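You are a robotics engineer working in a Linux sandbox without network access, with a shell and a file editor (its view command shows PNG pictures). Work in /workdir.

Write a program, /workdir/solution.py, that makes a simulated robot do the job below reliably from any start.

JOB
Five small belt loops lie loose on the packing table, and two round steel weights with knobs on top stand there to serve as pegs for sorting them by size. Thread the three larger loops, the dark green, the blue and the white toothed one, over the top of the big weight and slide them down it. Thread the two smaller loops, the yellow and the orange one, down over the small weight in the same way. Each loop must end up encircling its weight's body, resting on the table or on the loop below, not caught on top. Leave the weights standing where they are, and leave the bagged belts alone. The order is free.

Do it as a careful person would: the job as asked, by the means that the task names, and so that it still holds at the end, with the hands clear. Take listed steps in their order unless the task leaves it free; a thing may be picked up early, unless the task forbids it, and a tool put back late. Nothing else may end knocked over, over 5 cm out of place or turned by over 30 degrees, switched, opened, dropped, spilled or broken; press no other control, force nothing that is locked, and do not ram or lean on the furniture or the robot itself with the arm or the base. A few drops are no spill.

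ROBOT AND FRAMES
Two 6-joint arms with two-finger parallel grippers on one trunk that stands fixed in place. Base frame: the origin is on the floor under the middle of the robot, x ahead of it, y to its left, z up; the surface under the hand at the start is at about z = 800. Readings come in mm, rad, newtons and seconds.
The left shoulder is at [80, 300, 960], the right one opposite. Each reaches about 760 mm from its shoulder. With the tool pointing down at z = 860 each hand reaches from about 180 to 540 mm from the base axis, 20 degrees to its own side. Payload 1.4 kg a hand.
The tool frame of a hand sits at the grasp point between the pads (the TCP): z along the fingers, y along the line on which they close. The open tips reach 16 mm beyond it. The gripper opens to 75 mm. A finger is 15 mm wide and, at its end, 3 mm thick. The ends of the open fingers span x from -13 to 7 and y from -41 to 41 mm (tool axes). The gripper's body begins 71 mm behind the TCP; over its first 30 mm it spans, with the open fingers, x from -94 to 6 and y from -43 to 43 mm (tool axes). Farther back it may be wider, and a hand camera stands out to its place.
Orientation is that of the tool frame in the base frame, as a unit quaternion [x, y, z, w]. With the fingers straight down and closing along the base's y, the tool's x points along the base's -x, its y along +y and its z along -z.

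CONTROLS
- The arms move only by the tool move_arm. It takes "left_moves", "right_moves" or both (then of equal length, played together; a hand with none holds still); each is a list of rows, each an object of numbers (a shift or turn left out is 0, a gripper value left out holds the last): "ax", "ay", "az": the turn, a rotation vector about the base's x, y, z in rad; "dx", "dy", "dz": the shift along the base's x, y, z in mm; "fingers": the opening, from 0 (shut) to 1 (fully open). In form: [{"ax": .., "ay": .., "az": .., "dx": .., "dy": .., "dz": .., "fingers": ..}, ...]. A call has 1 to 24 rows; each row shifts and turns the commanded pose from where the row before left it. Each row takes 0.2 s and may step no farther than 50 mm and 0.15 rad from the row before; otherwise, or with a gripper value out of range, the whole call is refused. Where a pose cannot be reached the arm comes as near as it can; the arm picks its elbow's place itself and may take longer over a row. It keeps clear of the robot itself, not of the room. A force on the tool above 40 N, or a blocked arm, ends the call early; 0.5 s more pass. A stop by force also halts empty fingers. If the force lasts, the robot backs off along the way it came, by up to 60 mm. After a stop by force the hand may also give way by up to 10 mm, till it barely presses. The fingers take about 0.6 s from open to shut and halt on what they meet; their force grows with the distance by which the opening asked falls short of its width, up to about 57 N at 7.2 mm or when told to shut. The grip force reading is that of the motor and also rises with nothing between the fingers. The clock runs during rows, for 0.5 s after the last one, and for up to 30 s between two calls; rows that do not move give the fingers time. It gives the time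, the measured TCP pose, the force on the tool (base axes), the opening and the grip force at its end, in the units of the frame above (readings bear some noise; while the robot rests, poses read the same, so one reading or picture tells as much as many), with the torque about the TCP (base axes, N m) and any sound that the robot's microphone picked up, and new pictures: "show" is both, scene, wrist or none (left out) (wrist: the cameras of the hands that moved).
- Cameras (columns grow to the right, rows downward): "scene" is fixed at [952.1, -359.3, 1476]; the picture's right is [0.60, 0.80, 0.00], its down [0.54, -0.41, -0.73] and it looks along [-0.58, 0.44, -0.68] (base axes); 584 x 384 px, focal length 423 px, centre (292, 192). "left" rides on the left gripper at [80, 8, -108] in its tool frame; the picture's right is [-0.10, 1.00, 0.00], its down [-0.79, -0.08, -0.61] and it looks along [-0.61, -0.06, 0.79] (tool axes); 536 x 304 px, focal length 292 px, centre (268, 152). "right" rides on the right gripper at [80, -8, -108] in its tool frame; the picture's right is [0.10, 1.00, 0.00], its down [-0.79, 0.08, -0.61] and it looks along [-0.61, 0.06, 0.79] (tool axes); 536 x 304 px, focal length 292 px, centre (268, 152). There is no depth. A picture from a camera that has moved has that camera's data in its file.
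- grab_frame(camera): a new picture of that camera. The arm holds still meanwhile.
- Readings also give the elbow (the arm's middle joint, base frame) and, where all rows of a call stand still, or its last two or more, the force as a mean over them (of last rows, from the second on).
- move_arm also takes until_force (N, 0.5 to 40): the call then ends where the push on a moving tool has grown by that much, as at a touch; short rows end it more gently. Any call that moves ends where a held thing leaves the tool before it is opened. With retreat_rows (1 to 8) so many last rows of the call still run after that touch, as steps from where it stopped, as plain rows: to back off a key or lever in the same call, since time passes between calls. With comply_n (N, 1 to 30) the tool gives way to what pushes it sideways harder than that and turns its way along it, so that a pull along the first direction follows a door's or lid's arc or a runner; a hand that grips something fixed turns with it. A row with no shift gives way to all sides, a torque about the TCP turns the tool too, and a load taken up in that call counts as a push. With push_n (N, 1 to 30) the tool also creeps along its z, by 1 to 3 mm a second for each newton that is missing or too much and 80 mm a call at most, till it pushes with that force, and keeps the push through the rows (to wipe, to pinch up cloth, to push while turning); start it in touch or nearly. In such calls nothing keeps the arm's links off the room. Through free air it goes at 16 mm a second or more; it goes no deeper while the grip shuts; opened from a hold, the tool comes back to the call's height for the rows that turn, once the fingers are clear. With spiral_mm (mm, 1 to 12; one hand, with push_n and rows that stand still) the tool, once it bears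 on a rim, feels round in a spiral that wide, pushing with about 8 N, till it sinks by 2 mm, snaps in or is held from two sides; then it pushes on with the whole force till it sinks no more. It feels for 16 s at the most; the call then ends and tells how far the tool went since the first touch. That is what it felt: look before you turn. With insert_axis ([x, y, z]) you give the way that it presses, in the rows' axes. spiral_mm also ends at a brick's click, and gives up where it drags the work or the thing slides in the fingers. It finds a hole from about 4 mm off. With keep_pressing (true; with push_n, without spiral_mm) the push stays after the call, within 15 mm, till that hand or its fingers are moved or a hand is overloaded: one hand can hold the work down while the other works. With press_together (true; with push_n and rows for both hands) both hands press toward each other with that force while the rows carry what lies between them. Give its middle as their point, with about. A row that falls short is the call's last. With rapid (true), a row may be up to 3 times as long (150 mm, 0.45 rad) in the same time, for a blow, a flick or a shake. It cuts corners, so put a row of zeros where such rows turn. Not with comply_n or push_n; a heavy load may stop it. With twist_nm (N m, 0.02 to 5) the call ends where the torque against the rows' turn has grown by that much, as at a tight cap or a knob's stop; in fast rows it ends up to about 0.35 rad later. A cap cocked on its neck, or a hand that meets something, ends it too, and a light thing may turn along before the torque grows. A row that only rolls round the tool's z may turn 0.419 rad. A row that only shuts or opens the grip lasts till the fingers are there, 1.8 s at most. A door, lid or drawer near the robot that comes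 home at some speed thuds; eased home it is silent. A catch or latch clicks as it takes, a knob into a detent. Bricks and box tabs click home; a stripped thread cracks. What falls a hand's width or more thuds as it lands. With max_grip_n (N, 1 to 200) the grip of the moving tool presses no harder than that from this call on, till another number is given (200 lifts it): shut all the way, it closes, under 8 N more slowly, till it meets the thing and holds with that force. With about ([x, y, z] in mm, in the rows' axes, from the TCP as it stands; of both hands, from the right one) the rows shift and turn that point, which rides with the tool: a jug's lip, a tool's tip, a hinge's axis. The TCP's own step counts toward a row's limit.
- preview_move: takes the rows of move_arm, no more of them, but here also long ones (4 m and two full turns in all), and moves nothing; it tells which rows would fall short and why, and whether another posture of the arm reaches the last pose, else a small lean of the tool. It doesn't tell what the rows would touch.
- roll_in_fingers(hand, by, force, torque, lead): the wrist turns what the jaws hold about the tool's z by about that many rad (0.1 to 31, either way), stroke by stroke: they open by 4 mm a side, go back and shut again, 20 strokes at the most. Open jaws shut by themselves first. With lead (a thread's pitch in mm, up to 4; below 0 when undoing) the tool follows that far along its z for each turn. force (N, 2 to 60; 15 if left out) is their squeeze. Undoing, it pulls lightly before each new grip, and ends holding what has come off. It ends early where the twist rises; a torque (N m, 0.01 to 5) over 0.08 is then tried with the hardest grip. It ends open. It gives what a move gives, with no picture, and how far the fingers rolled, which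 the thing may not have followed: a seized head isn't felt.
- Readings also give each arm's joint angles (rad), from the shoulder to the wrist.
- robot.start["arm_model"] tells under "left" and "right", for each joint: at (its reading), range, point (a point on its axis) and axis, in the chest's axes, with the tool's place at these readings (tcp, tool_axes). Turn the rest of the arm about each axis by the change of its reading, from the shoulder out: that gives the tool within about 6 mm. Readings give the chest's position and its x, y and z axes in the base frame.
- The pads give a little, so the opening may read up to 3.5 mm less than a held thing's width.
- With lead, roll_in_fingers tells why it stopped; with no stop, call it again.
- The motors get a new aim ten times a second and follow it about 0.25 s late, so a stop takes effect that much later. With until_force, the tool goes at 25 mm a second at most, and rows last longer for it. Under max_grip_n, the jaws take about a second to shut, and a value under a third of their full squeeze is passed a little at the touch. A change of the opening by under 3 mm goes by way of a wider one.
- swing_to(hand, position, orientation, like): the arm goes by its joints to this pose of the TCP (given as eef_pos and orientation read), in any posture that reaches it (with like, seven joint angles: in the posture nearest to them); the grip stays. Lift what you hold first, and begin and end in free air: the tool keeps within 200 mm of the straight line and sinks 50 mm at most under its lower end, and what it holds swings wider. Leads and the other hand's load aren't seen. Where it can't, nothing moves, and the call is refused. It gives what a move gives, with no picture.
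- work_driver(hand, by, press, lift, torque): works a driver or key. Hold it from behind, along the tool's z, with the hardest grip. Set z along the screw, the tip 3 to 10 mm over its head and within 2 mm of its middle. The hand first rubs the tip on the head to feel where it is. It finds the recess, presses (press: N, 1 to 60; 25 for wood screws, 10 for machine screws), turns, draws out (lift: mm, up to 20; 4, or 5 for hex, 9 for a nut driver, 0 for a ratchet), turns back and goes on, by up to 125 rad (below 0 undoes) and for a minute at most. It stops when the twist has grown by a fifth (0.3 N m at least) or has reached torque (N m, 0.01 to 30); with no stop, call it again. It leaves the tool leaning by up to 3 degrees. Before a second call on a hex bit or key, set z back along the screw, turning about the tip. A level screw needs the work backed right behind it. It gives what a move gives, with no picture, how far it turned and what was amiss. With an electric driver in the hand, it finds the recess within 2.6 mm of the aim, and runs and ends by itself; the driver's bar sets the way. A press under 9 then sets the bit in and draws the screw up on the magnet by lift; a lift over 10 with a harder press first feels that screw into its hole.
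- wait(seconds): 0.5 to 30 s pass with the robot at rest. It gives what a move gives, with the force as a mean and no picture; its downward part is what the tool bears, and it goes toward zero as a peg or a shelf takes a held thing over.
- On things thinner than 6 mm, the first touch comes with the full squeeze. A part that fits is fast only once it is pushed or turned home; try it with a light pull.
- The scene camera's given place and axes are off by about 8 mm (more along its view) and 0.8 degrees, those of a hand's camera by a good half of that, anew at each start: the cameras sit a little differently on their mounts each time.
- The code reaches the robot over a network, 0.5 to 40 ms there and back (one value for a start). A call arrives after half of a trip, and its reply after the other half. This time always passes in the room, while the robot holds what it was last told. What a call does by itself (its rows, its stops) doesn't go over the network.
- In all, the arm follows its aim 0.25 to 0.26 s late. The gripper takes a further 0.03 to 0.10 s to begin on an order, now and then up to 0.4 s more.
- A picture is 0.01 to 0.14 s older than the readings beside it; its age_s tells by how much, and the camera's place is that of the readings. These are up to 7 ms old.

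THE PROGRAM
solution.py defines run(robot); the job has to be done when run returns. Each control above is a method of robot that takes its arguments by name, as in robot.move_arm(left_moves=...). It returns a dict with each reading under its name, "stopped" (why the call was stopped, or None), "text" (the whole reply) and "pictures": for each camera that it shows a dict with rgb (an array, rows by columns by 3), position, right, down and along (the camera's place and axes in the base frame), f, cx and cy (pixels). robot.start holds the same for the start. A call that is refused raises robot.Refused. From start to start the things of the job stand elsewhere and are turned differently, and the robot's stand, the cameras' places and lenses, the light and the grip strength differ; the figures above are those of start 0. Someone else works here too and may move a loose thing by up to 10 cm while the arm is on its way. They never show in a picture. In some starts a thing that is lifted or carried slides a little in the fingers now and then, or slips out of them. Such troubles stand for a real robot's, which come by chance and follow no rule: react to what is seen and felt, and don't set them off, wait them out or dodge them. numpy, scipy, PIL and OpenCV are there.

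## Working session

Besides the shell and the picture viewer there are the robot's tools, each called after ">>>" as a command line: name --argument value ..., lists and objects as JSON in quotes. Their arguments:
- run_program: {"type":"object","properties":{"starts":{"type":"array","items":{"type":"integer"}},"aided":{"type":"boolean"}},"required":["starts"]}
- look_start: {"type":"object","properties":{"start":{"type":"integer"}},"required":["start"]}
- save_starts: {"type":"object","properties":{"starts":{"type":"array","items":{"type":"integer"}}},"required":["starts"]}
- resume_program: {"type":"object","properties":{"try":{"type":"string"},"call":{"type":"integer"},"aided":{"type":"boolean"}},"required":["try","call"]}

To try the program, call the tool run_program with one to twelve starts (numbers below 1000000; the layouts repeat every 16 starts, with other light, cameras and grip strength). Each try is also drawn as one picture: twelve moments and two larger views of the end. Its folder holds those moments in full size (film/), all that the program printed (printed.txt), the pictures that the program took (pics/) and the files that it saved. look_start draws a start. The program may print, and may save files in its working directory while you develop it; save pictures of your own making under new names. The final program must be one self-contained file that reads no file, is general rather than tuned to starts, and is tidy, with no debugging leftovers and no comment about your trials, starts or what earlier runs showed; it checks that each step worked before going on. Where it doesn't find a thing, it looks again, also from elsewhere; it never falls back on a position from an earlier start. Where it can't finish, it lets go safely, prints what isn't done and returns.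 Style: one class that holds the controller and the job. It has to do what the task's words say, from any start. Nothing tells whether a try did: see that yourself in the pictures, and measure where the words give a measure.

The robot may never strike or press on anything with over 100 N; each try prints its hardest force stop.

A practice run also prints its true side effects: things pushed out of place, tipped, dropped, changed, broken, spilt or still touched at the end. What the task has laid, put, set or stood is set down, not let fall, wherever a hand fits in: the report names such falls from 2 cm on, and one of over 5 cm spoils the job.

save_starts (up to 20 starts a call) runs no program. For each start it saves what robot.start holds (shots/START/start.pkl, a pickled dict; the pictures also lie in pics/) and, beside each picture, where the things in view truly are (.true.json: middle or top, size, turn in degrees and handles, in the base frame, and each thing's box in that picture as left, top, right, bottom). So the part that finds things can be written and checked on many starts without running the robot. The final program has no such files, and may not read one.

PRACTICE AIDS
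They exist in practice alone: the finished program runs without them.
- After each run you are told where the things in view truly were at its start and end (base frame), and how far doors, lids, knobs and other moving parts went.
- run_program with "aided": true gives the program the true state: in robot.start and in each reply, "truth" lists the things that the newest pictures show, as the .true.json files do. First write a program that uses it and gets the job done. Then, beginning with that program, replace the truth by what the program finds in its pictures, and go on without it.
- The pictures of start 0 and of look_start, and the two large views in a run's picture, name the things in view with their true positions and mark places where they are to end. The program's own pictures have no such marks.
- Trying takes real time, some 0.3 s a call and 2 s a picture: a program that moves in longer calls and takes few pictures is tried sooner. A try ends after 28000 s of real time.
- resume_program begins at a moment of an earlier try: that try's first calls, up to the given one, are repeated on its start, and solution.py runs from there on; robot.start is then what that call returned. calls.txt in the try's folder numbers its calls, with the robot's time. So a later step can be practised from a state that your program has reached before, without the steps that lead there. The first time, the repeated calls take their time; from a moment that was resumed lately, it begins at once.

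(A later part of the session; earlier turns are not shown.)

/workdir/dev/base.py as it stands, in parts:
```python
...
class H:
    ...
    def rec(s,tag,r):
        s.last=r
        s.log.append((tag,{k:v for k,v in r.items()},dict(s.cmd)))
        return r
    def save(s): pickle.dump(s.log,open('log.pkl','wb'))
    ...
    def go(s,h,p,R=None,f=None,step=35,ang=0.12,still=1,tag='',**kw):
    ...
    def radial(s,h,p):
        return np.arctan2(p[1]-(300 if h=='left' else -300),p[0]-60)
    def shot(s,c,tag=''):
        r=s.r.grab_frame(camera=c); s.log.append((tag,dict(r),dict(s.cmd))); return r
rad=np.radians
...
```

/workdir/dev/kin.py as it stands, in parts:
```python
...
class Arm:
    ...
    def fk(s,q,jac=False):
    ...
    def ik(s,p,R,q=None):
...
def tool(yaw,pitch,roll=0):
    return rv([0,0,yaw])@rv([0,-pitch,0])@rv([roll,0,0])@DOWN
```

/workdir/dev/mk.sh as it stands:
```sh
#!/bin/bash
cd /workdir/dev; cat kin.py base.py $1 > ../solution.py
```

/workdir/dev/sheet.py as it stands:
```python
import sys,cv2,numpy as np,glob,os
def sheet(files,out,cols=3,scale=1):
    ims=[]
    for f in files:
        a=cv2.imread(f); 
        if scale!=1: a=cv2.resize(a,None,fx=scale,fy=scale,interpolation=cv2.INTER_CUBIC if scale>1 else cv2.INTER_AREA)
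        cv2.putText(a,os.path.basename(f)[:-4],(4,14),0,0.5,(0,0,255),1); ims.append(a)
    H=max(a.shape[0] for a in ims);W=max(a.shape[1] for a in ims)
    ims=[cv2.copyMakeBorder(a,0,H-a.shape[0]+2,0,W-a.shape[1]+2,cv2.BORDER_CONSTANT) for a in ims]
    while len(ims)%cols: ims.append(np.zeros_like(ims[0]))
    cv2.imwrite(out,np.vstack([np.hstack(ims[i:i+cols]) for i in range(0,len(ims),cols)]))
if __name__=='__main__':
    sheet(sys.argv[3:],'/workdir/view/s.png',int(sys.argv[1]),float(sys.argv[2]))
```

View /workdir/view/s.png

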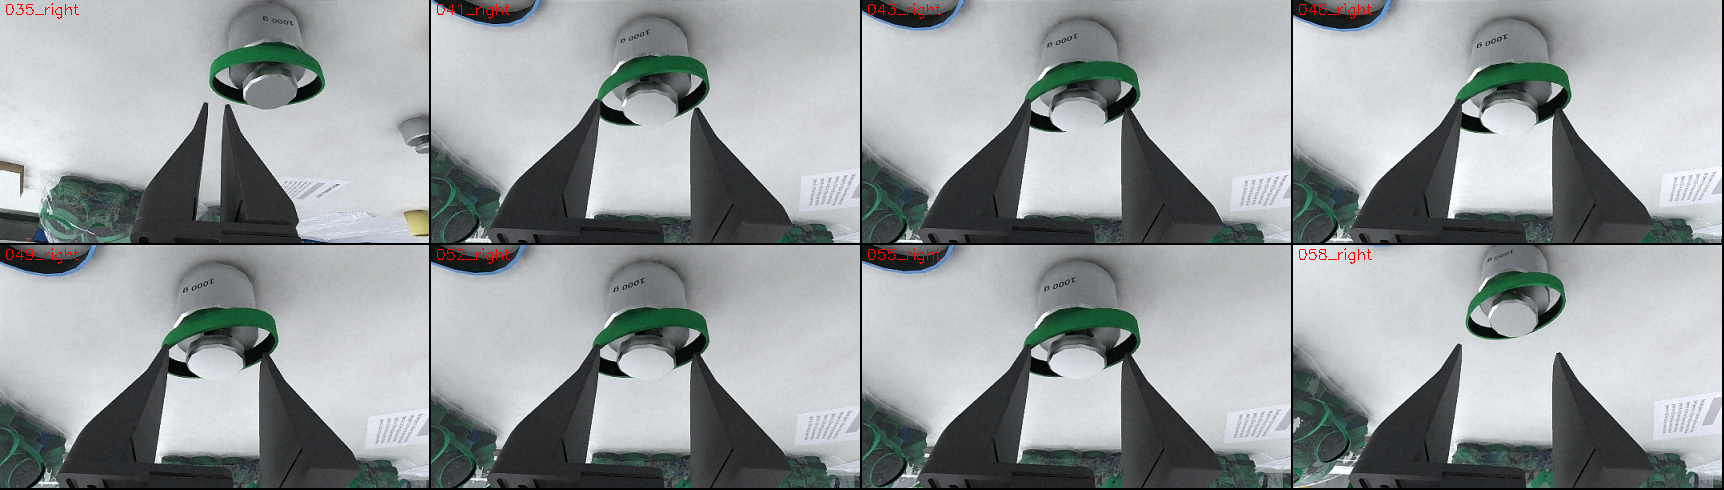

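```bash
cd /workdir; cat > dev/e12.py <<'EOF'
def run(robot):
    s=H(robot); rng=np.random.default_rng(0)
    h='right'
    for c,y,pt in (([560,-120,900],20,35),([430,-200,880],-40,20)):
        c=np.array(c,float); R=tool(rad(y),rad(pt))
        s.go(h,c,R,still=1,f=0)
        for k in range(45):
            p=s.cmd[h][0]; sc=rng.choice([2,5,12])
            p=p+rng.normal(size=3)*sc+(c-p)*0.15
            s.go(h,p,R,still=int(rng.choice([0,0,3])),step=15)
        for k in range(4):
            s.rec('wait',robot.wait(seconds=2))
    print(s.last['text'])
    s.save()
EOF
dev/mk.sh e12.py
```

```text
(no output)
```

>>> run_program --starts '[3]' --aided true

```text
start 3: the program ran to its end; ended at 120 s after 100 calls; force stops 0; side effects: none; picture: runs/017_start3/film.png
truly, at the start (base frame, mm): 60 mm flat belt middle [376.0, 67.0, 806.0], turned 85.0 degrees; check weight middle [487.0, 179.0, 819.0], turned -52.0 degrees; 54 mm flat belt middle [354.0, 241.0, 804.0], turned -20.0 degrees; 90 mm timing belt middle [408.0, -72.0, 808.0], turned -27.0 degrees; check weight middle [544.0, -75.0, 833.0], turned 95.0 degrees; 90 mm flat belt middle [432.0, -201.0, 808.0], turned -35.0 degrees; green belt middle [594.0, -248.0, 806.0], turned -85.0 degrees; packing list middle [740.0, 280.0, 800.0], its own corners [[686.0, 163.0, 800.0], [868.0, 268.0, 801.0], [794.0, 397.0, 800.0], [612.0, 292.0, 800.0]], 100% lying open; bag of belts middle [701.0, -562.0, 890.0], turned 93.0 degrees
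truly, at the end (base frame, mm): 60 mm flat belt middle [376.0, 67.0, 806.0], turned 85.0 degrees; check weight middle [487.0, 179.0, 819.0], turned -52.0 degrees; 54 mm flat belt middle [354.0, 241.0, 804.0], turned -20.0 degrees; 90 mm timing belt middle [408.0, -72.0, 808.0], turned -27.0 degrees; check weight middle [544.0, -75.0, 833.0], turned 95.0 degrees; 90 mm flat belt middle [432.0, -201.0, 808.0], turned -35.0 degrees; green belt middle [594.0, -248.0, 806.0], turned -85.0 degrees; packing list middle [740.0, 280.0, 800.0], its own corners [[686.0, 163.0, 800.0], [868.0, 268.0, 801.0], [794.0, 397.0, 800.0], [612.0, 292.0, 800.0]], 100% lying open
78. ] err [-1.1 -2.2  2.2] rot [-0.2 -0.3 -0. ] F [-2.1, -1.2, 1.0] op 0.0 39.6 
 right t 96.9 aim [ 429. -216.  877.] err [-2.  -2.1  1.5] rot [-0.2 -0.   0. ] F [1.3, -1.6, 0.2] op 0.0 39.5 
 right t 97.6 aim [ 434.1 -216.8  871.9] err [-3.7 -2.   0.2] rot [-0.2  0.2 -0.1] F [-4.2, -1.0, 0.4] op 0.0 39.7 
 right t 99.1 aim [ 420.2 -201.9  875.2] err [ 2.4 -1.3 -4.5] rot [0.  0.4 0.2] F [4.8, 1.0, 0.1] op 0.0 39.5 
 right t 99.8 aim [ 418.2 -212.7  884. ] err [ 2.2  0.6 -3.3] rot [ 0.  -0.1 -0.1] F [5.4, 3.2, -0.2] op 0.0 40.1 
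 right t 101.2 aim [ 413.3 -224.   887.1] err [ 1.5 -0.7 -3.3] rot [-0.2  0.1 -0.3] F [3.3, 2.2, 0.5] op 0.0 39.3 
 right t 101.9 aim [ 415.2 -218.3  884.1] err [-1.1 -3.1 -0.5] rot [-0.3  0.1  0. ] F [-2.0, -0.9, 0.3] op 0.0 39.5 
 right t 103.2 aim [ 416.  -214.1  876. ] err [ 1.6 -2.6  4.4] rot [ 0.  -0.6  0.1] F [0.9, -0.9, 2.2] op 0.0 39.8 
 right t 104.0 aim [ 415.3 -207.7  872.5] err [ 0.8 -1.3  4.1] rot [ 0.1 -0.4  0.1] F [1.7, 0.3, 1.7] op 0.0 39.6 
 right t 104.9 aim [ 404.7 -192.2  853.2] err [ 1.6 -0.4  3.7] rot [ 0.2 -0.4  0.2] F [0.3, -1.0, 2.1] op 0.0 39.7 
 right t 105.6 aim [ 408.9 -190.5  857.7] err [-2.1 -2.   1.6] rot [ 0.2 -0.1  0.2] F [-4.0, -3.0, -0.8] op 0.0 39.6 
 right t 106.3 aim [ 409.2 -192.3  861. ] err [-1.3 -0.8 -0.5] rot [ 0.3 -0.1  0. ] F [-2.4, -0.6, -1.2] op 0.0 39.3 
 right t 107.7 aim [ 413.6 -196.5  867.9] err [-0.4 -0.4 -0.7] rot [ 0.2 -0.2 -0.1] F [-2.6, 0.0, -0.8] op 0.0 39.6 
 right t 109.2 aim [ 405.5 -179.3  869.2] err [-1.1 -1.6 -2.1] rot [0.1 0.2 0.2] F [-1.4, -0.9, -0.5] op 0.0 39.8 
 right t 109.9 aim [ 409.6 -180.7  872.8] err [-1.1 -0.3 -1.2] rot [ 0.3 -0.1  0. ] F [-2.5, -1.7, -1.0] op 0.0 39.8 
time: 120.0
left_eef_pos: [398.4, 300.8, 885.3]
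left_orientation: [0.0, 1.0, -0.003, 0.004]
left_wrist_force: [-0.1, -0.1, -0.4]
left_mean force: [-0.06, 0.22, 0.03]
left_ft_torque: [-0.01, -0.03, -0.01]
left_opening: 74.9
left_gripper_force: 0.0
left_joint angles: [-0.005, 0.464, 0.0, 1.628, 1.04, 1.564, -0.005]
left_elbow: [198.0, 301.1, 1196.1]
right_eef_pos: [409.0, -181.0, 871.9]
right_orientation: [0.337, 0.925, -0.056, 0.164]
right_wrist_force: [-2.2, -1.2, -0.7]
right_mean force: [-2.12, -0.82, -0.47]
right_ft_torque: [0.07, -0.03, 0.05]
right_opening: 0.0
right_gripper_force: 39.7
right_joint angles: [0.363, 0.354, 0.0, 1.827, 0.78, 1.871, 1.037]
right_elbow: [163.9, -260.0, 1208.0]
chest position: [0.0, -0.2, 960.0]
chest axes: [[1.0, 0.0, 0.0], [0.0, 1.0, 0.0], [0.0, 0.0, 1.0]]
```

```bash
cd /workdir; cat > dev/fr.py <<'EOF'
import sys; sys.path.insert(0,'dev')
from kin import *
import pickle
np.set_printoptions(precision=1,suppress=True,linewidth=200)
L=pickle.load(open(sys.argv[1]+'/log.pkl','rb'))
h='right'; st=L[0][1]; print(st['arm_model'][h]); A=Arm(st['arm_model'][h],np.array(st['chest position']))
print({k:v for k,v in st['pictures']['right'].items() if k!='rgb'})
Q=[];C=[];T=[]
for tag,r,cmd in L[1:]:
    if h+'_eef_pos' not in r: continue
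    qm=np.array(r[h+'_joint angles'])[A.idx]
    pm=np.array(r[h+'_eef_pos']);Rm=Rot.from_quat(r[h+'_orientation']).as_matrix()
    qc=A.ik(*cmd[h],qm)[0]; q2=A.ik(pm,Rm,qm)[0]
    Q.append(q2);C.append(qc);T.append(r['time'])
    if len(Q)<3: print(A.fk(qm)[0]-pm)
Q=np.array(Q);C=np.array(C)
for i in range(1,50): print('%.1f'%(T[i]-T[i-1]),(C[i]-C[i-1])*1000,(Q[i]-Q[i-1])*1000,(Q[i]-C[i])*1000)
EOF
python3 dev/fr.py runs/017_start3
```

```text
{'at': [0.00384, 0.4681, 0.0, 1.62787, 1.04371, 1.57603, -0.00611], 'range': [[-2.58309, 3.01942], [-1.53589, 2.05949], [0.0, 0.0], [0.03491, 3.05433], [-1.53589, 1.53589], [0.03491, 3.10669], [-2.05949, 2.05949]], 'point': [[60.0, -300.0, -40.9], [80.0, -299.9, 0.0], [80.0, -299.9, 0.0], [199.1, -299.4, 235.6], [441.2, -298.5, 164.7], [480.8, -298.4, 90.8], [441.4, -298.7, 55.4]], 'axis': [[0.0, 0.0, 1.0], [-0.0039, 1.0, 0.0], [0.0, 0.0, 0.0], [-0.0039, 1.0, 0.0], [-0.0039, 1.0, 0.0], [-1.0, -0.0039, -0.002], [0.002, -0.0052, -1.0]], 'slides': [False, False, False, False, False, False, False], 'tcp': [397.7, -299.8, -75.7], 'tool_axes': [[-1.0, -0.01, -0.002], [-0.01, 0.9999, -0.0052], [0.002, -0.0052, -1.0]]}
{'position': array([ 317.2, -308.1,  992.3]), 'right': array([-0.1,  1. , -0. ]), 'down': array([0.8, 0.1, 0.6]), 'along': array([ 0.6,  0.1, -0.8]), 'f': 291.8, 'cx': 268.0, 'cy': 152.0, 'age_s': 0.017}
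[ 0.1  0.1 -0.1]
[ 0.5 -0.3  0.8]
0.8 [ 16.4   3.9 -11.6   7.6   9.4  13.4] [ 15.1   7.  -14.6   1.3   6.5   2. ] [-2.7 -7.6  1.6  6.1 -3.9 -4.4]
1.3 [  2.2   4.7 -14.6   9.9   1.2   1.8] [ 1.9  2.2 -9.7  2.9 -0.2  1.6] [ -2.9 -10.1   6.4  -0.9  -5.3  -4.5]
0.7 [ -4.2 -30.8  51.5 -20.6  -2.4  -3.4] [ -1.4  -0.9  31.1 -10.9   0.1  -0.3] [ -0.1  19.7 -14.    8.8  -2.7  -1.4]
1.4 [-13.9  -6.7  27.4 -20.9  -7.9 -11.4] [ -8.2  -6.2  25.3 -14.3  -0.2  -3.6] [  5.6  20.3 -16.1  15.3   5.    6.4]
1.3 [  2.1   1.2 -11.3  10.    1.2   1.7] [-0.4 -2.1  2.3 -2.4 -1.8  0.1] [ 3.2 16.9 -2.5  2.9  2.   4.8]
0.7 [-11.9  24.7 -47.   22.2  -6.8  -9.7] [-11.    0.3 -38.5  15.2  -3.7  -6.8] [ 4.1 -7.5  6.  -4.2  5.2  7.7]
0.8 [-1.7  0.6  8.  -8.5 -1.  -1.4] [-0.1  0.5 -0.1 -0.5 -0.  -0.1] [ 5.7 -7.5 -2.1  3.9  6.1  9.1]
1.3 [-9.2 -1.3  6.5 -5.1 -5.3 -7.5] [ -9.5   0.    1.7  -4.1  -5.9 -10. ] [ 5.4 -6.1 -6.9  4.8  5.5  6.6]
0.7 [  3.8  26.9 -62.1  35.    2.2   3.1] [  0.2  22.4 -43.1  20.7   0.1   0.2] [  1.9 -10.6  12.1  -9.5   3.5   3.7]
0.7 [ 10.7  -5.4 -18.7  24.1   6.1   8.7] [  4.8  -0.2 -22.3  24.2   0.    2.7] [-3.9 -5.4  8.5 -9.4 -2.6 -2.2]
1.0 [  19.2   99.6 -200.1  100.5   11.    15.7] [  20.6   96.  -204.1  106.     9.2   13.5] [-2.5 -9.   4.5 -3.8 -4.5 -4.4]
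0.9 [ 33.6  -5.6 -72.8  78.8  19.3  27.6] [ 34.5   1.  -69.7  75.2  18.9  28.9] [-1.7 -2.5  7.6 -7.3 -4.8 -3.1]
0.7 [ -7.4  -8.   46.5 -38.4  -4.2  -6. ] [ -4.2  -0.9  29.8 -25.2  -3.2  -3.1] [ 1.5  4.6 -9.1  5.9 -3.7 -0.2]
1.6 [-40.5 -10.1  17.   -7.2 -23.2 -33.2] [-38.5  -2.7  21.5  -9.3 -13.3 -25.3] [ 3.6 12.  -4.6  3.8  6.1  7.7]
0.9 [-32.6   0.8  48.3 -48.9 -18.7 -26.7] [-33.    0.4  47.1 -42.9 -19.7 -28.7] [ 3.1 11.6 -5.9  9.7  5.2  5.7]
0.7 [ 25.4 -28.5  69.6 -41.6  14.5  20.9] [ 17.8 -17.   60.8 -36.2   7.    9.4] [ -4.6  23.1 -14.7  15.1  -2.3  -5.8]
0.9 [ 39.9   1.9 -58.4  56.6  22.9  32.7] [ 40.   -0.7 -41.7  40.   17.7  30.6] [-4.4 20.5  2.1 -1.6 -7.5 -7.9]
0.8 [ -1.1 -32.   64.5 -32.4  -0.7  -0.9] [ -0.1 -32.8  48.5 -22.2  -0.9  -0.2] [ -3.3  19.6 -13.9   8.6  -7.7  -7.2]
0.7 [ 15.4  -1.3  42.9 -41.3   8.8  12.7] [ 16.3  -1.2  41.9 -37.8  11.3  15.2] [ -2.5  19.7 -14.9  12.1  -5.3  -4.6]
1.3 [ -9.9  10.  -48.   37.7  -5.6  -8.2] [ -5.2  -0.3 -26.4  22.1  -1.1  -1.2] [ 2.2  9.4  6.8 -3.5 -0.8  2.4]
0.8 [ -6.5 -21.9  71.4 -49.4  -3.7  -5.3] [ -7.4 -10.9  49.6 -34.2  -2.4  -4.2] [  1.3  20.4 -15.   11.7   0.5   3.5]
1.5 [   3.3   34.3 -111.3   76.9    1.8    2.7] [  1.9   1.  -95.3  60.2   1.7   1.3] [ -0.1 -12.8   1.1  -5.1   0.3   2.1]
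1.5 [ -25.9   82.5 -200.7  118.   -14.9  -21.2] [ -22.    84.  -198.9  121.6  -10.1  -18.4] [  3.7 -11.3   2.9  -1.4   5.1   4.9]
1.3 [  1.  -34.2  76.  -41.7   0.6   0.7] [ -0.9  -3.6  68.3 -32.7  -2.   -0.5] [ 1.8 19.3 -4.9  7.5  2.5  3.7]
1.6 [-12.  -44.8 126.5 -81.7  -6.9  -9.8] [-11.2 -40.9 118.1 -77.4  -5.6  -7.4] [  2.6  23.2 -13.3  11.9   3.7   6.1]
1.5 [-11.2  44.5 -10.  -34.4  -6.4  -9.2] [ -9.3   2.8   9.5 -44.2  -4.2  -7.6] [  4.5 -18.5   6.2   2.2   5.9   7.6]
0.7 [ -0.5 -52.2  81.6 -29.5  -0.3  -0.4] [ -0.8 -11.6  77.6 -25.6  -0.7  -0.7] [ 4.1 22.1  2.2  6.   5.5  7.4]
0.8 [ -0.5  -7.   17.  -10.   -0.3  -0.4] [ -0.7 -12.   10.6  -9.5  -0.9  -1.1] [ 4.  17.1 -4.2  6.4  4.9  6.7]
1.3 [  4.8  -2.7  15.9 -13.2   2.8   3.9] [  1.9  -0.5  14.5 -13.8   0.5  -0.3] [ 1.1 19.2 -5.6  5.8  2.6  2.5]
1.3 [  7.4  11.7 -39.4  27.7   4.2   6.1] [  3.2   2.4 -29.8  21.    0.2   0.8] [-3.   9.9  4.  -0.8 -1.4 -2.8]
1.5 [ -4.6  46.3  -4.2 -42.1  -2.6  -3.7] [ -1.7  26.7  -4.8 -32.3  -0.8   0.3] [-0.2 -9.7  3.4  8.9  0.4  1.2]
1.4 [ -3.2 -26.6  38.8 -12.1  -1.8  -2.6] [ -2.8  -1.4  23.1 -11.5  -0.6  -0.3] [  0.2  15.5 -12.4   9.5   1.6   3.6]
0.9 [-14.8 -81.1 119.5 -38.3  -8.4 -12.1] [-11.1 -78.8 124.  -40.4  -4.9  -9.3] [ 3.8 17.8 -7.9  7.3  5.1  6.4]
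0.7 [ -0.6  23.2 -60.5  37.1  -0.4  -0.4] [ -1.7   2.  -43.5  24.1  -2.7  -1.8] [ 2.7 -3.3  9.1 -5.7  2.8  5.1]
0.8 [-23.3   1.5 -25.2  24.1 -13.4 -19.1] [-22.2  -0.5 -23.8  21.1  -9.7 -17. ] [ 3.8 -5.4 10.4 -8.7  6.5  7.1]
0.7 [ 13.1  21.7 -49.2  27.3   7.5  10.7] [  4.9  11.4 -49.9  30.1   1.3   2.1] [ -4.5 -15.7   9.7  -5.9   0.2  -1.5]
1.3 [-12.3 -26.4  53.5 -26.8  -7.  -10.1] [ -5.9  -1.7  39.2 -14.5  -3.9  -3.8] [ 2.   9.  -4.7  6.5  3.3  4.8]
0.7 [ 4.8  5.6 -4.  -1.7  2.7  4. ] [ 2.2  0.2  0.5 -0.7  1.2  1.8] [-0.7  3.5 -0.1  7.4  1.8  2.6]
1.6 [ 10.3 -14.  100.4 -86.7   5.9   8.4] [  8.2  -1.7 101.1 -89.4  -0.2   2.3] [-2.7 15.8  0.5  4.8 -4.3 -3.5]
0.7 [ -6.5   1.6  39.8 -41.2  -3.7  -5.3] [ -3.2   0.4  34.3 -41.   -0.5  -1.3] [ 0.6 14.6 -5.   5.  -1.1  0.6]
1.3 [ 1.7 -9.2  7.3  1.7  1.   1.4] [ 0.4 -3.8  5.2 -1.4  0.2  0.3] [-0.8 20.  -7.2  1.9 -1.9 -0.5]
1.3 [  6.9   7.4   6.5 -13.9   3.9   5.7] [ 3.5 -0.3  1.1 -4.5  1.3 -1. ] [ -4.2  12.3 -12.5  11.3  -4.5  -7.2]
1.4 [ 12.6  22.4 -52.9  30.2   7.3  10.2] [ 14.3   1.3 -38.8  17.8   7.1  13.2] [-2.5 -8.8  1.6 -1.1 -4.7 -4.3]
1.3 [  4.9   0.3 -11.4  11.    2.8   4. ] [ 4.4  0.8 -6.5  5.1  1.9  1.4] [-3.  -8.3  6.5 -6.9 -5.6 -6.8]
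1.5 [-52.   18.4 -29.9  12.6 -29.8 -42.5] [-46.9  15.8 -26.8  10.8 -18.2 -30.4] [  2.1 -10.8   9.6  -8.8   6.    5.3]
2.5 [-0. -0. -0.  0. -0.  0.] [-0.1  0.4 -0.7  0.3 -0.  -0. ] [  2.1 -10.4   8.9  -8.5   6.    5.3]
2.6 [0. 0. 0. 0. 0. 0.] [-0.1  0.3 -0.9  0.6 -0.  -0. ] [  2.  -10.1   8.   -7.9   5.9   5.2]
2.5 [-0.  0. -0.  0.  0. -0.] [-0.4 -1.3  1.9 -2.5  0.6  1.5] [  1.6 -11.4   9.9 -10.4   6.5   6.7]
2.5 [0. 0. 0. 0. 0. 0.] [ 0.2  0.4  0.5 -0.9  0.1  0.2] [  1.8 -11.   10.4 -11.4   6.6   6.9]
```

```bash
cd /workdir; cat > dev/e13.py <<'EOF'
def run(robot):
    s=H(robot); rng=np.random.default_rng(int(robot.start['right_eef_pos'][0]*10))
    for h in ('left','right'):
        sg=1 if h=='left' else -1
        s.go(h,[300,sg*380,950],tool(sg*0.3,0))
    r=s.shot('scene','clear'); T=r['truth']
    for h in ('right','left'):
        sg=1 if h=='left' else -1
        for t in T:
            n=t['name']; mine=('90' in n or 'green' in n or (n=='check weight' and t['size'][0]>50)) if h=='right' else ('60' in n or '54' in n or (n=='check weight' and t['size'][0]<50))
            if not mine: continue
            c=np.array(t['centre'])*[1,1,0]
            for k in range(3):
                for tries in range(200):
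                    y=s.radial(h,c)+rad(rng.uniform(-40,40)); pt=rad(rng.uniform(0,[15,30,40][k])+tries*0.2)
                    z=t['foot_top_z'][1]+rng.uniform(28,50)
                    p=c+[0,0,z]-rng.uniform(0,50)*np.array([np.cos(y),np.sin(y),0])+rng.uniform(-30,30)*np.array([-np.sin(y),np.cos(y),0])
                    R=tool(y,pt); d=np.array([np.cos(s.radial(h,p)),np.sin(s.radial(h,p)),0])
                    ok=all(s.arm[h].ik(np.r_[p[:2],zz]+15*d,R)[1]<0.5 for zz in (z,915))
                    for w in T:
                        if w['name']=='check weight':
                            for q,rr in ((p+R@[0,0,16],60),(p+R@[80,0,-108],45),(p+R@[40,0,-90],45)):
                                if np.hypot(*(q-w['centre'])[:2])<rr+w['size'][0]/2 and q[2]-(12 if rr==60 else 40)<w['foot_top_z'][1]: ok=False
                    if ok: break
                else: continue
                s.go(h,np.r_[s.cmd[h][0][:2],915],still=0)
                s.go(h,np.r_[p[:2],915],R,f=float(rng.choice([0,0.4,1])),still=0)
                s.go(h,p,R,still=2,show='wrist',tag=n)
        s.go(h,np.r_[s.cmd[h][0][:2],915],still=0)
        s.go(h,[300,sg*380,950],tool(sg*0.3,0))
    s.shot('scene','clear')
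    s.save()
EOF
dev/mk.sh e13.py
```

```text
(no output)
```

>>> run_program --starts '[8,21,34,47]' --aided true

```text
start 8: the program ran to its end; ended at 90 s after 71 calls; force stops 0; side effects: none; picture: runs/018_start8/film.png
truly, at the start (base frame, mm): 60 mm flat belt middle [355.0, 78.0, 806.0], turned -78.0 degrees; check weight middle [449.0, 201.0, 819.0], turned 158.0 degrees; 54 mm flat belt middle [350.0, 309.0, 804.0], turned 123.0 degrees; 90 mm timing belt middle [326.0, -44.0, 808.0], turned 122.0 degrees; check weight middle [466.0, -48.0, 833.0], turned -63.0 degrees; 90 mm flat belt middle [400.0, -160.0, 808.0], turned 90.0 degrees; green belt middle [541.0, -226.0, 806.0], turned 143.0 degrees; packing list middle [740.0, 330.0, 800.0], its own corners [[686.0, 213.0, 800.0], [868.0, 318.0, 801.0], [794.0, 447.0, 800.0], [612.0, 342.0, 800.0]], 100% lying open; bag of belts middle [701.0, -512.0, 890.0], turned 93.0 degrees
truly, at the end (base frame, mm): 60 mm flat belt middle [355.0, 78.0, 806.0], turned -78.0 degrees; check weight middle [449.0, 201.0, 819.0], turned 158.0 degrees; 54 mm flat belt middle [350.0, 309.0, 804.0], turned 123.0 degrees; 90 mm timing belt middle [326.0, -44.0, 808.0], turned 122.0 degrees; check weight middle [466.0, -48.0, 833.0], turned -63.0 degrees; 90 mm flat belt middle [400.0, -160.0, 808.0], turned 90.0 degrees; green belt middle [541.0, -226.0, 806.0], turned 143.0 degrees
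[352.  77. 915.] err [-1.   1.8  1.7] rot [-0.2 -0.1 -0.4] F [-2.5, 3.2, -0.8] op 74.9 0.1 
60 mm flat belt left t 64.3 aim [352.   77.  860.1] err [ 0.9 -0.8  3.5] rot [-0.6 -0.3 -0.2] F [-1.2, 0.8, 1.7] op 74.9 0.0 
 left t 65.2 aim [352.  77. 915.] err [-2.   1.8 -7.2] rot [ 0.2  0.7 -0.1] F [-0.2, 0.6, -2.7] op 74.9 0.0 
 left t 67.3 aim [440.2 200.2 915. ] err [-2.5  0.5  0.9] rot [ 0.1 -0.5  0.2] F [-6.3, 1.0, -2.6] op 29.6 0.0 
check weight left t 68.7 aim [440.2 200.2 876. ] err [0.2 0.6 3.5] rot [ 0.  -1.   0.2] F [0.7, -0.5, 2.9] op 29.6 0.1 
 left t 69.6 aim [440.2 200.2 915. ] err [-3.1  1.8 -8.2] rot [0.5 0.7 0.2] F [0.3, -1.4, -3.1] op 29.6 0.1 
 left t 71.0 aim [420.6 231.1 915. ] err [-0.2 -1.  -3.1] rot [ 0.1  0.4 -0.4] F [7.7, -2.2, 0.0] op 29.6 0.1 
check weight left t 72.3 aim [420.6 231.1 875.1] err [ 2.5 -0.9  4.2] rot [ 0.  -0.6 -0.3] F [-0.1, 0.1, 1.5] op 29.6 0.2 
 left t 73.3 aim [420.6 231.1 915. ] err [-1.8 -0.2 -8.1] rot [ 0.2  0.6 -0.3] F [0.1, -0.1, -3.1] op 29.6 0.0 
 left t 74.4 aim [427. 217. 915.] err [-1.3  1.3  1.1] rot [-0.4 -0.4 -0.1] F [-4.3, 1.9, -0.7] op 29.6 0.1 
check weight left t 75.5 aim [427.  217.  881.5] err [1.9 0.5 4.6] rot [-0.4 -0.7 -0.1] F [1.3, -0.4, 2.2] op 29.6 0.0 
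 left t 76.5 aim [427. 217. 915.] err [-1.1  1.3 -6.7] rot [-0.1  1.  -0.1] F [-3.9, 1.5, -2.2] op 29.6 0.0 
 left t 78.1 aim [314.  347.8 915. ] err [3.4 1.5 0.5] rot [ 0.4 -0.1  0. ] F [-2.2, -0.1, -1.1] op 29.6 0.0 
54 mm flat belt left t 79.4 aim [314.  347.8 855.3] err [1.6 1.  4.2] rot [ 0.4 -0.3 -0.1] F [0.5, 0.3, 1.7] op 29.6 0.0 
 left t 80.3 aim [314.  347.8 915. ] err [-3.4  1.  -2.9] rot [ 0.2  0.8 -0. ] F [-3.5, -1.4, -3.1] op 29.6 0.1 
 left t 82.5 aim [307.7 309.1 915. ] err [ 2.1  0.9 -0.5] rot [-0.2  0.1 -0. ] F [-0.4, 0.6, 0.4] op 0.0 44.8 
54 mm flat belt left t 83.8 aim [307.7 309.1 847.1] err [ 2.6 -0.4  6.7] rot [-0.1 -0.6  0. ] F [0.3, 0.7, 2.3] op 0.0 44.5 
 left t 84.7 aim [307.7 309.1 915. ] err [-0.1 -1.6  0.5] rot [-0.2  0.7 -0.1] F [-0.5, 1.5, -3.0] op 0.0 44.6 
 left t 86.2 aim [321.8 327.8 915. ] err [-2.3 -0.7  0.5] rot [0.2 0.2 0.1] F [-0.3, -2.3, 0.1] op 74.9 0.1 
54 mm flat belt left t 87.6 aim [321.8 327.8 849.4] err [ 2.5 -0.4  2.4] rot [ 0.3 -0.8  0.1] F [-0.3, -0.1, 2.4] op 74.9 0.1 
 left t 88.5 aim [321.8 327.8 915. ] err [-2.   0.2 -3.7] rot [0.2 0.5 0.2] F [0.1, -0.7, -1.6] op 74.9 0.1 
 left t 90.0 aim [300. 380. 950.] err [-0.4 -2.7  0.6] rot [-0.2 -0.3 -0.3] F [-2.6, -0.6, -1.3] op 74.9 0.1

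start 21: the program ran to its end; ended at 93 s after 71 calls; force stops 0; side effects: none; picture: runs/018_start21/film.png
truly, at the start (base frame, mm): 60 mm flat belt middle [463.0, 91.0, 806.0], turned 177.0 degrees; check weight middle [564.0, 226.0, 819.0], turned -21.0 degrees; 54 mm flat belt middle [498.0, 348.0, 804.0], turned -107.0 degrees; 90 mm timing belt middle [446.0, -28.0, 808.0], turned 41.0 degrees; check weight middle [567.0, 16.0, 833.0], turned -90.0 degrees; 90 mm flat belt middle [470.0, -159.0, 808.0], turned 30.0 degrees; green belt middle [630.0, -181.0, 806.0], turned -83.0 degrees
truly, at the end (base frame, mm): 60 mm flat belt middle [510.0, 64.0, 806.0], turned 177.0 degrees; check weight middle [564.0, 226.0, 819.0], turned -21.0 degrees; 54 mm flat belt middle [498.0, 348.0, 804.0], turned -107.0 degrees; 90 mm timing belt middle [446.0, -28.0, 808.0], turned 41.0 degrees; check weight middle [567.0, 16.0, 833.0], turned -90.0 degrees; 90 mm flat belt middle [470.0, -159.0, 808.0], turned 30.0 degrees; green belt middle [630.0, -181.0, 806.0], turned -83.0 degrees
 [427.3 122.8 915. ] err [ 1.6  0.1 -2.1] rot [0.2 0.3 0.5] F [6.7, -2.5, 1.4] op 0.0 46.1 
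60 mm flat belt left t 67.6 aim [427.3 122.8 850.7] err [ 2.7 -0.5  5.6] rot [-0.3 -0.9  0.5] F [-1.3, -0.5, 1.5] op 0.0 45.9 
 left t 68.5 aim [427.3 122.8 915. ] err [-0.6  1.4 -6.6] rot [0.2 0.4 0.4] F [-2.4, 1.2, -3.6] op 0.0 45.7 
 left t 70.0 aim [538.9 221.8 915. ] err [-1.2 -1.9  3.5] rot [-0.5 -0.5 -0.5] F [-13.8, 1.9, -4.4] op 74.9 0.1 
check weight left t 71.3 aim [538.9 221.8 874.6] err [ 0.5 -1.7  5. ] rot [-0.4 -0.5 -0.4] F [2.6, -0.7, 1.4] op 74.9 0.2 
 left t 72.3 aim [538.9 221.8 915. ] err [ 0.6 -1.4  5.4] rot [-0.4 -0.7 -0.4] F [-10.5, 1.0, -3.4] op 74.9 0.1 
 left t 73.4 aim [568.7 251.1 915. ] err [-1.1 -0.9 -6.5] rot [0.4 1.1 0. ] F [-2.9, -0.7, -1.3] op 30.0 0.0 
check weight left t 74.5 aim [568.7 251.1 882.8] err [-0.7 -0.6 -3. ] rot [0.1 0.6 0.1] F [-1.7, -0.2, -0.2] op 30.0 0.1 
 left t 75.2 aim [568.7 251.1 915. ] err [ -1.9   0.1 -10.5] rot [0.1 1.3 0.1] F [-1.9, -0.3, -3.0] op 30.0 0.0 
 left t 76.4 aim [530.5 248.3 915. ] err [-0.2  1.6 -5.5] rot [-0.   0.6  0.5] F [-5.8, 1.8, -2.6] op 74.9 0.0 
check weight left t 77.8 aim [530.5 248.3 876.1] err [1.3 0.7 3.2] rot [-0.   0.   0.4] F [3.6, 0.2, 0.8] op 74.9 0.0 
 left t 78.7 aim [530.5 248.3 915. ] err [-0.8  1.5 -6.2] rot [0.  0.7 0.2] F [-0.6, 0.4, -2.8] op 74.9 0.1 
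 left t 80.8 aim [472.5 311.5 915. ] err [ 2.1 -2.  -3.9] rot [-0.2  0.2 -0.6] F [9.0, -1.1, 0.2] op 0.0 40.8 
54 mm flat belt left t 82.1 aim [472.5 311.5 845.8] err [ 3.4 -1.3  7.8] rot [-0.1 -1.  -0.5] F [0.1, -1.1, 1.0] op 0.0 40.9 
 left t 83.0 aim [472.5 311.5 915. ] err [-1.1 -1.4 -7.5] rot [-0.1  0.9 -0.4] F [-0.2, 0.2, -1.4] op 0.0 40.8 
 left t 84.1 aim [471.7 350.7 915. ] err [ 0.7 -0.9 -3.7] rot [0.1 0.3 0.1] F [7.9, 0.6, 0.0] op 30.0 0.1 
54 mm flat belt left t 85.7 aim [471.7 350.7 843.9] err [ 2.1 -0.5  5.3] rot [ 0.2 -0.8  0.3] F [1.0, 0.3, 1.4] op 30.0 0.1 
 left t 86.8 aim [471.7 350.7 915. ] err [-2.9 -0.7 -6.5] rot [0.1 0.5 0.3] F [-1.6, 0.5, -3.5] op 30.0 0.0 
 left t 88.3 aim [503.5 328.1 915. ] err [-0.2  0.7 -2.4] rot [-0.1  0.7 -0.2] F [1.5, 1.2, 0.3] op 0.0 46.3 
54 mm flat belt left t 89.8 aim [503.5 328.1 843.5] err [2.1 0.1 5.3] rot [-0.2 -0.5 -0.3] F [0.9, 1.3, 1.7] op 0.0 45.8 
 left t 90.9 aim [503.5 328.1 915. ] err [-2.2 -0.2 -7.5] rot [-0.2  0.8 -0.4] F [-1.0, 1.8, -3.0] op 0.0 46.2 
 left t 93.0 aim [300. 380. 950.] err [ 2.4  0.2 -1.4] rot [0.3 0.3 0.2] F [2.8, 0.3, 1.0] op 0.0 46.1

start 34: the program ran to its end; ended at 91 s after 71 calls; force stops 0; side effects: none; picture: runs/018_start34/film.png
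truly, at the start (base frame, mm): 60 mm flat belt middle [427.0, 34.0, 806.0], turned 92.0 degrees; check weight middle [504.0, 163.0, 819.0], turned -102.0 degrees; 54 mm flat belt middle [396.0, 230.0, 804.0], turned -111.0 degrees; 90 mm timing belt middle [444.0, -66.0, 808.0], turned 154.0 degrees; check weight middle [565.0, -44.0, 833.0], turned -178.0 degrees; 90 mm flat belt middle [414.0, -203.0, 808.0], turned -35.0 degrees; green belt middle [566.0, -146.0, 806.0], turned 33.0 degrees; packing list middle [790.0, 280.0, 800.0], its own corners [[736.0, 163.0, 800.0], [918.0, 268.0, 801.0], [844.0, 397.0, 800.0], [662.0, 292.0, 800.0]], 100% lying open
truly, at the end (base frame, mm): 60 mm flat belt middle [427.0, 34.0, 806.0], turned 92.0 degrees; check weight middle [504.0, 163.0, 819.0], turned -102.0 degrees; 54 mm flat belt middle [396.0, 230.0, 804.0], turned -111.0 degrees; 90 mm timing belt middle [444.0, -66.0, 808.0], turned 154.0 degrees; check weight middle [536.0, 9.0, 833.0], turned 176.0 degrees; 90 mm flat belt middle [414.0, -203.0, 808.0], turned -35.0 degrees; green belt middle [566.0, -146.0, 806.0], turned 33.0 degrees
 915. ] err [ 0.9 -0.5 -3.1] rot [0.5 0.4 0.2] F [3.5, -3.5, 0.1] op 0.0 44.1 
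60 mm flat belt left t 66.6 aim [424.   73.4 857.7] err [ 1.4 -1.4  6.7] rot [-0.2 -0.6  0.2] F [-0.3, -1.3, 2.4] op 0.0 43.9 
 left t 67.5 aim [424.   73.4 915. ] err [-0.6  0.6 -5.3] rot [0.4 0.5 0.2] F [1.8, -2.2, -0.9] op 0.0 43.6 
 left t 68.7 aim [479.6 153.2 915. ] err [-1.   0.5  2.6] rot [ 0.3 -0.4  0.1] F [-10.4, 2.5, -2.0] op 74.6 0.0 
check weight left t 69.8 aim [479.6 153.2 887.1] err [ 2.  -0.8  6. ] rot [ 0.1 -0.8  0.2] F [1.0, -0.4, 1.5] op 74.6 0.1 
 left t 70.5 aim [479.6 153.2 915. ] err [-1.9  0.2 -4.8] rot [0.5 0.4 0.1] F [-4.8, 1.2, -2.9] op 74.6 0.1 
 left t 71.8 aim [483.5 185.9 915. ] err [ 0.6 -0.4 -3.4] rot [ 0.8  0.4 -0.3] F [6.4, -2.2, 0.2] op 29.9 0.0 
check weight left t 73.1 aim [483.5 185.9 874.9] err [ 1.7 -0.3  7. ] rot [ 0.5 -0.9 -0.2] F [-0.3, -0.4, 1.3] op 29.9 0.1 
 left t 74.0 aim [483.5 185.9 915. ] err [-1.3  0.5 -7.6] rot [ 0.9  0.7 -0.2] F [-0.5, 0.0, -3.2] op 29.9 0.0 
 left t 75.3 aim [458.5 171.8 915. ] err [ 0.2  0.4 -3.8] rot [0.3 0.8 0. ] F [4.3, 0.0, -0.8] op 74.6 0.1 
check weight left t 76.7 aim [458.5 171.8 869.7] err [ 1.4 -0.4  4.8] rot [-0.2 -0.4 -0.1] F [-0.5, 0.3, 2.1] op 74.6 0.1 
 left t 77.6 aim [458.5 171.8 915. ] err [-1.6  0.7 -6.4] rot [ 0.2  0.8 -0.1] F [-2.2, 1.3, -4.0] op 74.6 0.1 
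 left t 79.4 aim [349.  217.6 915. ] err [-0.7  0.4 -0.4] rot [ 0.6 -0.1 -0.2] F [3.1, -1.5, -0.7] op 0.0 44.2 
54 mm flat belt left t 80.7 aim [349.  217.6 846.5] err [ 2.1 -0.2  4.4] rot [ 0.2 -0.8 -0.2] F [-0.6, -0.4, 1.3] op 0.0 43.7 
 left t 81.6 aim [349.  217.6 915. ] err [-0.9  1.4 -3.8] rot [ 0.5  0.5 -0.1] F [0.0, -0.6, -2.5] op 0.0 43.5 
 left t 82.7 aim [390.1 252.  915. ] err [ 0.1 -1.6 -2. ] rot [0.2 0.7 0.2] F [2.0, -1.1, 0.5] op 0.0 43.7 
54 mm flat belt left t 84.1 aim [390.1 252.  849. ] err [ 0.8 -2.1  3.1] rot [ 0.1 -0.4  0.3] F [0.5, -0.3, 1.7] op 0.0 44.3 
 left t 85.0 aim [390.1 252.  915. ] err [-1.2 -1.1 -5.3] rot [0.2 0.8 0.2] F [-0.8, 0.0, -2.6] op 0.0 43.5 
 left t 86.5 aim [375.5 210.9 915. ] err [-0.7  0.   0.8] rot [-0.5  0.  -0.2] F [-3.1, 1.8, -0.3] op 74.8 0.0 
54 mm flat belt left t 87.8 aim [375.5 210.9 858. ] err [ 1.5 -1.5  4.5] rot [-0.6 -0.2 -0.4] F [0.6, -0.3, 1.7] op 74.8 0.0 
 left t 88.7 aim [375.5 210.9 915. ] err [-2.2 -0.1 -4.1] rot [-0.3  1.  -0.3] F [0.3, 0.4, -3.0] op 74.8 0.0 
 left t 90.7 aim [300. 380. 950.] err [-2.5  1.2 -3.2] rot [0.2 0.7 0.2] F [-0.3, -0.1, -1.5] op 74.8 0.1

start 47: the program ran to its end; ended at 99 s after 71 calls; force stops 0; side effects: none; picture: runs/018_start47/film.png
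truly, at the start (base frame, mm): 60 mm flat belt middle [388.0, 111.0, 806.0], turned -130.0 degrees; check weight middle [490.0, 223.0, 819.0], turned 2.0 degrees; 54 mm flat belt middle [415.0, 240.0, 804.0], turned 99.0 degrees; 90 mm timing belt middle [444.0, 7.0, 808.0], turned -166.0 degrees; check weight middle [574.0, 38.0, 833.0], turned 135.0 degrees; 90 mm flat belt middle [439.0, -139.0, 808.0], turned 169.0 degrees; green belt middle [702.0, -144.0, 806.0], turned 62.0 degrees; packing list middle [790.0, 330.0, 800.0], its own corners [[736.0, 213.0, 800.0], [918.0, 318.0, 801.0], [844.0, 447.0, 800.0], [662.0, 342.0, 800.0]], 100% lying open; bag of belts middle [751.0, -512.0, 890.0], turned 93.0 degrees
truly, at the end (base frame, mm): 60 mm flat belt middle [456.0, 120.0, 806.0], turned -133.0 degrees; check weight middle [490.0, 223.0, 819.0], turned 2.0 degrees; 54 mm flat belt middle [415.0, 240.0, 804.0], turned 99.0 degrees; 90 mm timing belt middle [444.0, 7.0, 808.0], turned -166.0 degrees; check weight middle [574.0, 38.0, 833.0], turned 135.0 degrees; 90 mm flat belt middle [439.0, -139.0, 808.0], turned 169.0 degrees; green belt middle [702.0, -144.0, 806.0], turned 62.0 degrees
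. ] err [ 0.  -0.5 -2. ] rot [0.4 0.3 0.2] F [5.6, -2.0, 1.1] op 0.0 39.9 
60 mm flat belt left t 74.1 aim [378.5 159.6 841.2] err [ 2.7 -1.3  4. ] rot [ 0.2 -0.6  0.2] F [-0.4, 0.1, 1.3] op 0.0 40.1 
 left t 75.2 aim [378.5 159.6 915. ] err [-0.2  1.  -5.3] rot [0.5 0.5 0.2] F [0.4, -1.5, -4.4] op 0.0 39.7 
 left t 76.9 aim [476.4 233.4 915. ] err [ 0.3 -2.3  3.1] rot [-0.2 -0.6 -0.6] F [-9.4, 1.0, -2.2] op 75.0 0.1 
check weight left t 78.2 aim [476.4 233.4 867.7] err [ 2.8 -2.4  5.4] rot [-0.2 -0.8 -0.3] F [0.4, -0.2, 1.8] op 75.0 0.0 
 left t 79.2 aim [476.4 233.4 915. ] err [-2.2 -2.2 -8. ] rot [ 0.   0.8 -0.3] F [-0.2, 0.3, -1.6] op 75.0 0.0 
 left t 81.3 aim [448.6 197.  915. ] err [-0.2 -0.1 -4.1] rot [-0.2  0.8 -0.4] F [5.6, -0.5, 0.1] op 0.0 35.8 
check weight left t 82.4 aim [448.6 197.  884.6] err [ 0.1 -1.2  4.2] rot [-0.3 -0.7 -0.2] F [-0.2, 0.9, 1.9] op 0.0 35.6 
 left t 83.1 aim [448.6 197.  915. ] err [ -4.5  -0.3 -10. ] rot [ 0.4  1.3 -0.2] F [-1.5, 0.4, -2.8] op 0.0 35.5 
 left t 84.2 aim [470.5 232.5 915. ] err [ 0.3 -3.5 -2.4] rot [ 0.1  1.2 -0.8] F [4.1, -2.5, 0.1] op 30.0 0.1 
check weight left t 85.5 aim [470.5 232.5 874.1] err [ 1.1 -3.7  5.2] rot [-0.1 -0.1 -0.7] F [0.2, -1.4, 1.7] op 30.0 0.1 
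 left t 86.4 aim [470.5 232.5 915. ] err [-1.5  1.  -5.8] rot [ 0.1  0.8 -0.4] F [1.3, -1.0, -1.5] op 30.0 0.1 
 left t 87.9 aim [372.5 237.9 915. ] err [-1.6 -0.3 -1.8] rot [0.3 0.3 0.1] F [3.1, 0.0, 1.0] op 0.0 39.9 
54 mm flat belt left t 89.2 aim [372.5 237.9 848. ] err [ 3.6 -1.9  4.5] rot [ 0.2 -0.8  0.2] F [-0.3, 0.3, 1.7] op 0.0 40.1 
 left t 90.1 aim [372.5 237.9 915. ] err [-2.8 -0.9 -2.6] rot [0.4 0.5 0. ] F [-2.3, 0.1, -2.4] op 0.0 40.7 
 left t 91.2 aim [398.8 260.4 915. ] err [-0.5 -3.1 -2.1] rot [-0.2  0.7 -0. ] F [3.1, -1.4, -0.2] op 0.0 39.8 
54 mm flat belt left t 92.5 aim [398.8 260.4 857.1] err [ 2.2 -3.8  3.4] rot [-0.3 -0.3 -0.1] F [0.6, -1.3, 1.7] op 0.0 40.3 
 left t 93.5 aim [398.8 260.4 915. ] err [-2.2 -2.3 -4.6] rot [-0.1  0.9 -0. ] F [-0.9, -0.8, -3.3] op 0.0 40.3 
 left t 94.4 aim [383.8 228.8 915. ] err [-0.3 -1.7 -1.3] rot [0.  0.5 0.3] F [1.1, 0.6, 0.3] op 30.0 0.2 
54 mm flat belt left t 95.9 aim [383.8 228.8 839.2] err [ 0.7 -2.1  3.2] rot [-0.2 -0.5  0.2] F [-0.2, 0.7, 1.6] op 30.0 0.1 
 left t 97.0 aim [383.8 228.8 915. ] err [-4.3 -1.8 -6.3] rot [ 0.1  0.8 -0.1] F [-1.4, 1.7, -4.5] op 30.0 0.0 
 left t 98.9 aim [300. 380. 950.] err [-1.4 -1.9  0.1] rot [ 0.1 -0.5 -0.1] F [-3.6, -1.4, -0.2] op 30.0 0.0
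```

```bash
cd /workdir; python3 dev/sheet.py 2 1.5 $(for s in 8 21 34 47; do ls runs/018_start$s/pics/*scene.png | sed -n 2p; done); cp view/s.png view/s1.png; python3 dev/sheet.py 3 1 $(for s in 8 21 34; do ls runs/018_start$s/pics/*{right,left}.png | grep -v /000_ | awk -v s=$s 'NR%5==s%5'; done | head -12)
```

```text
(no output)
```

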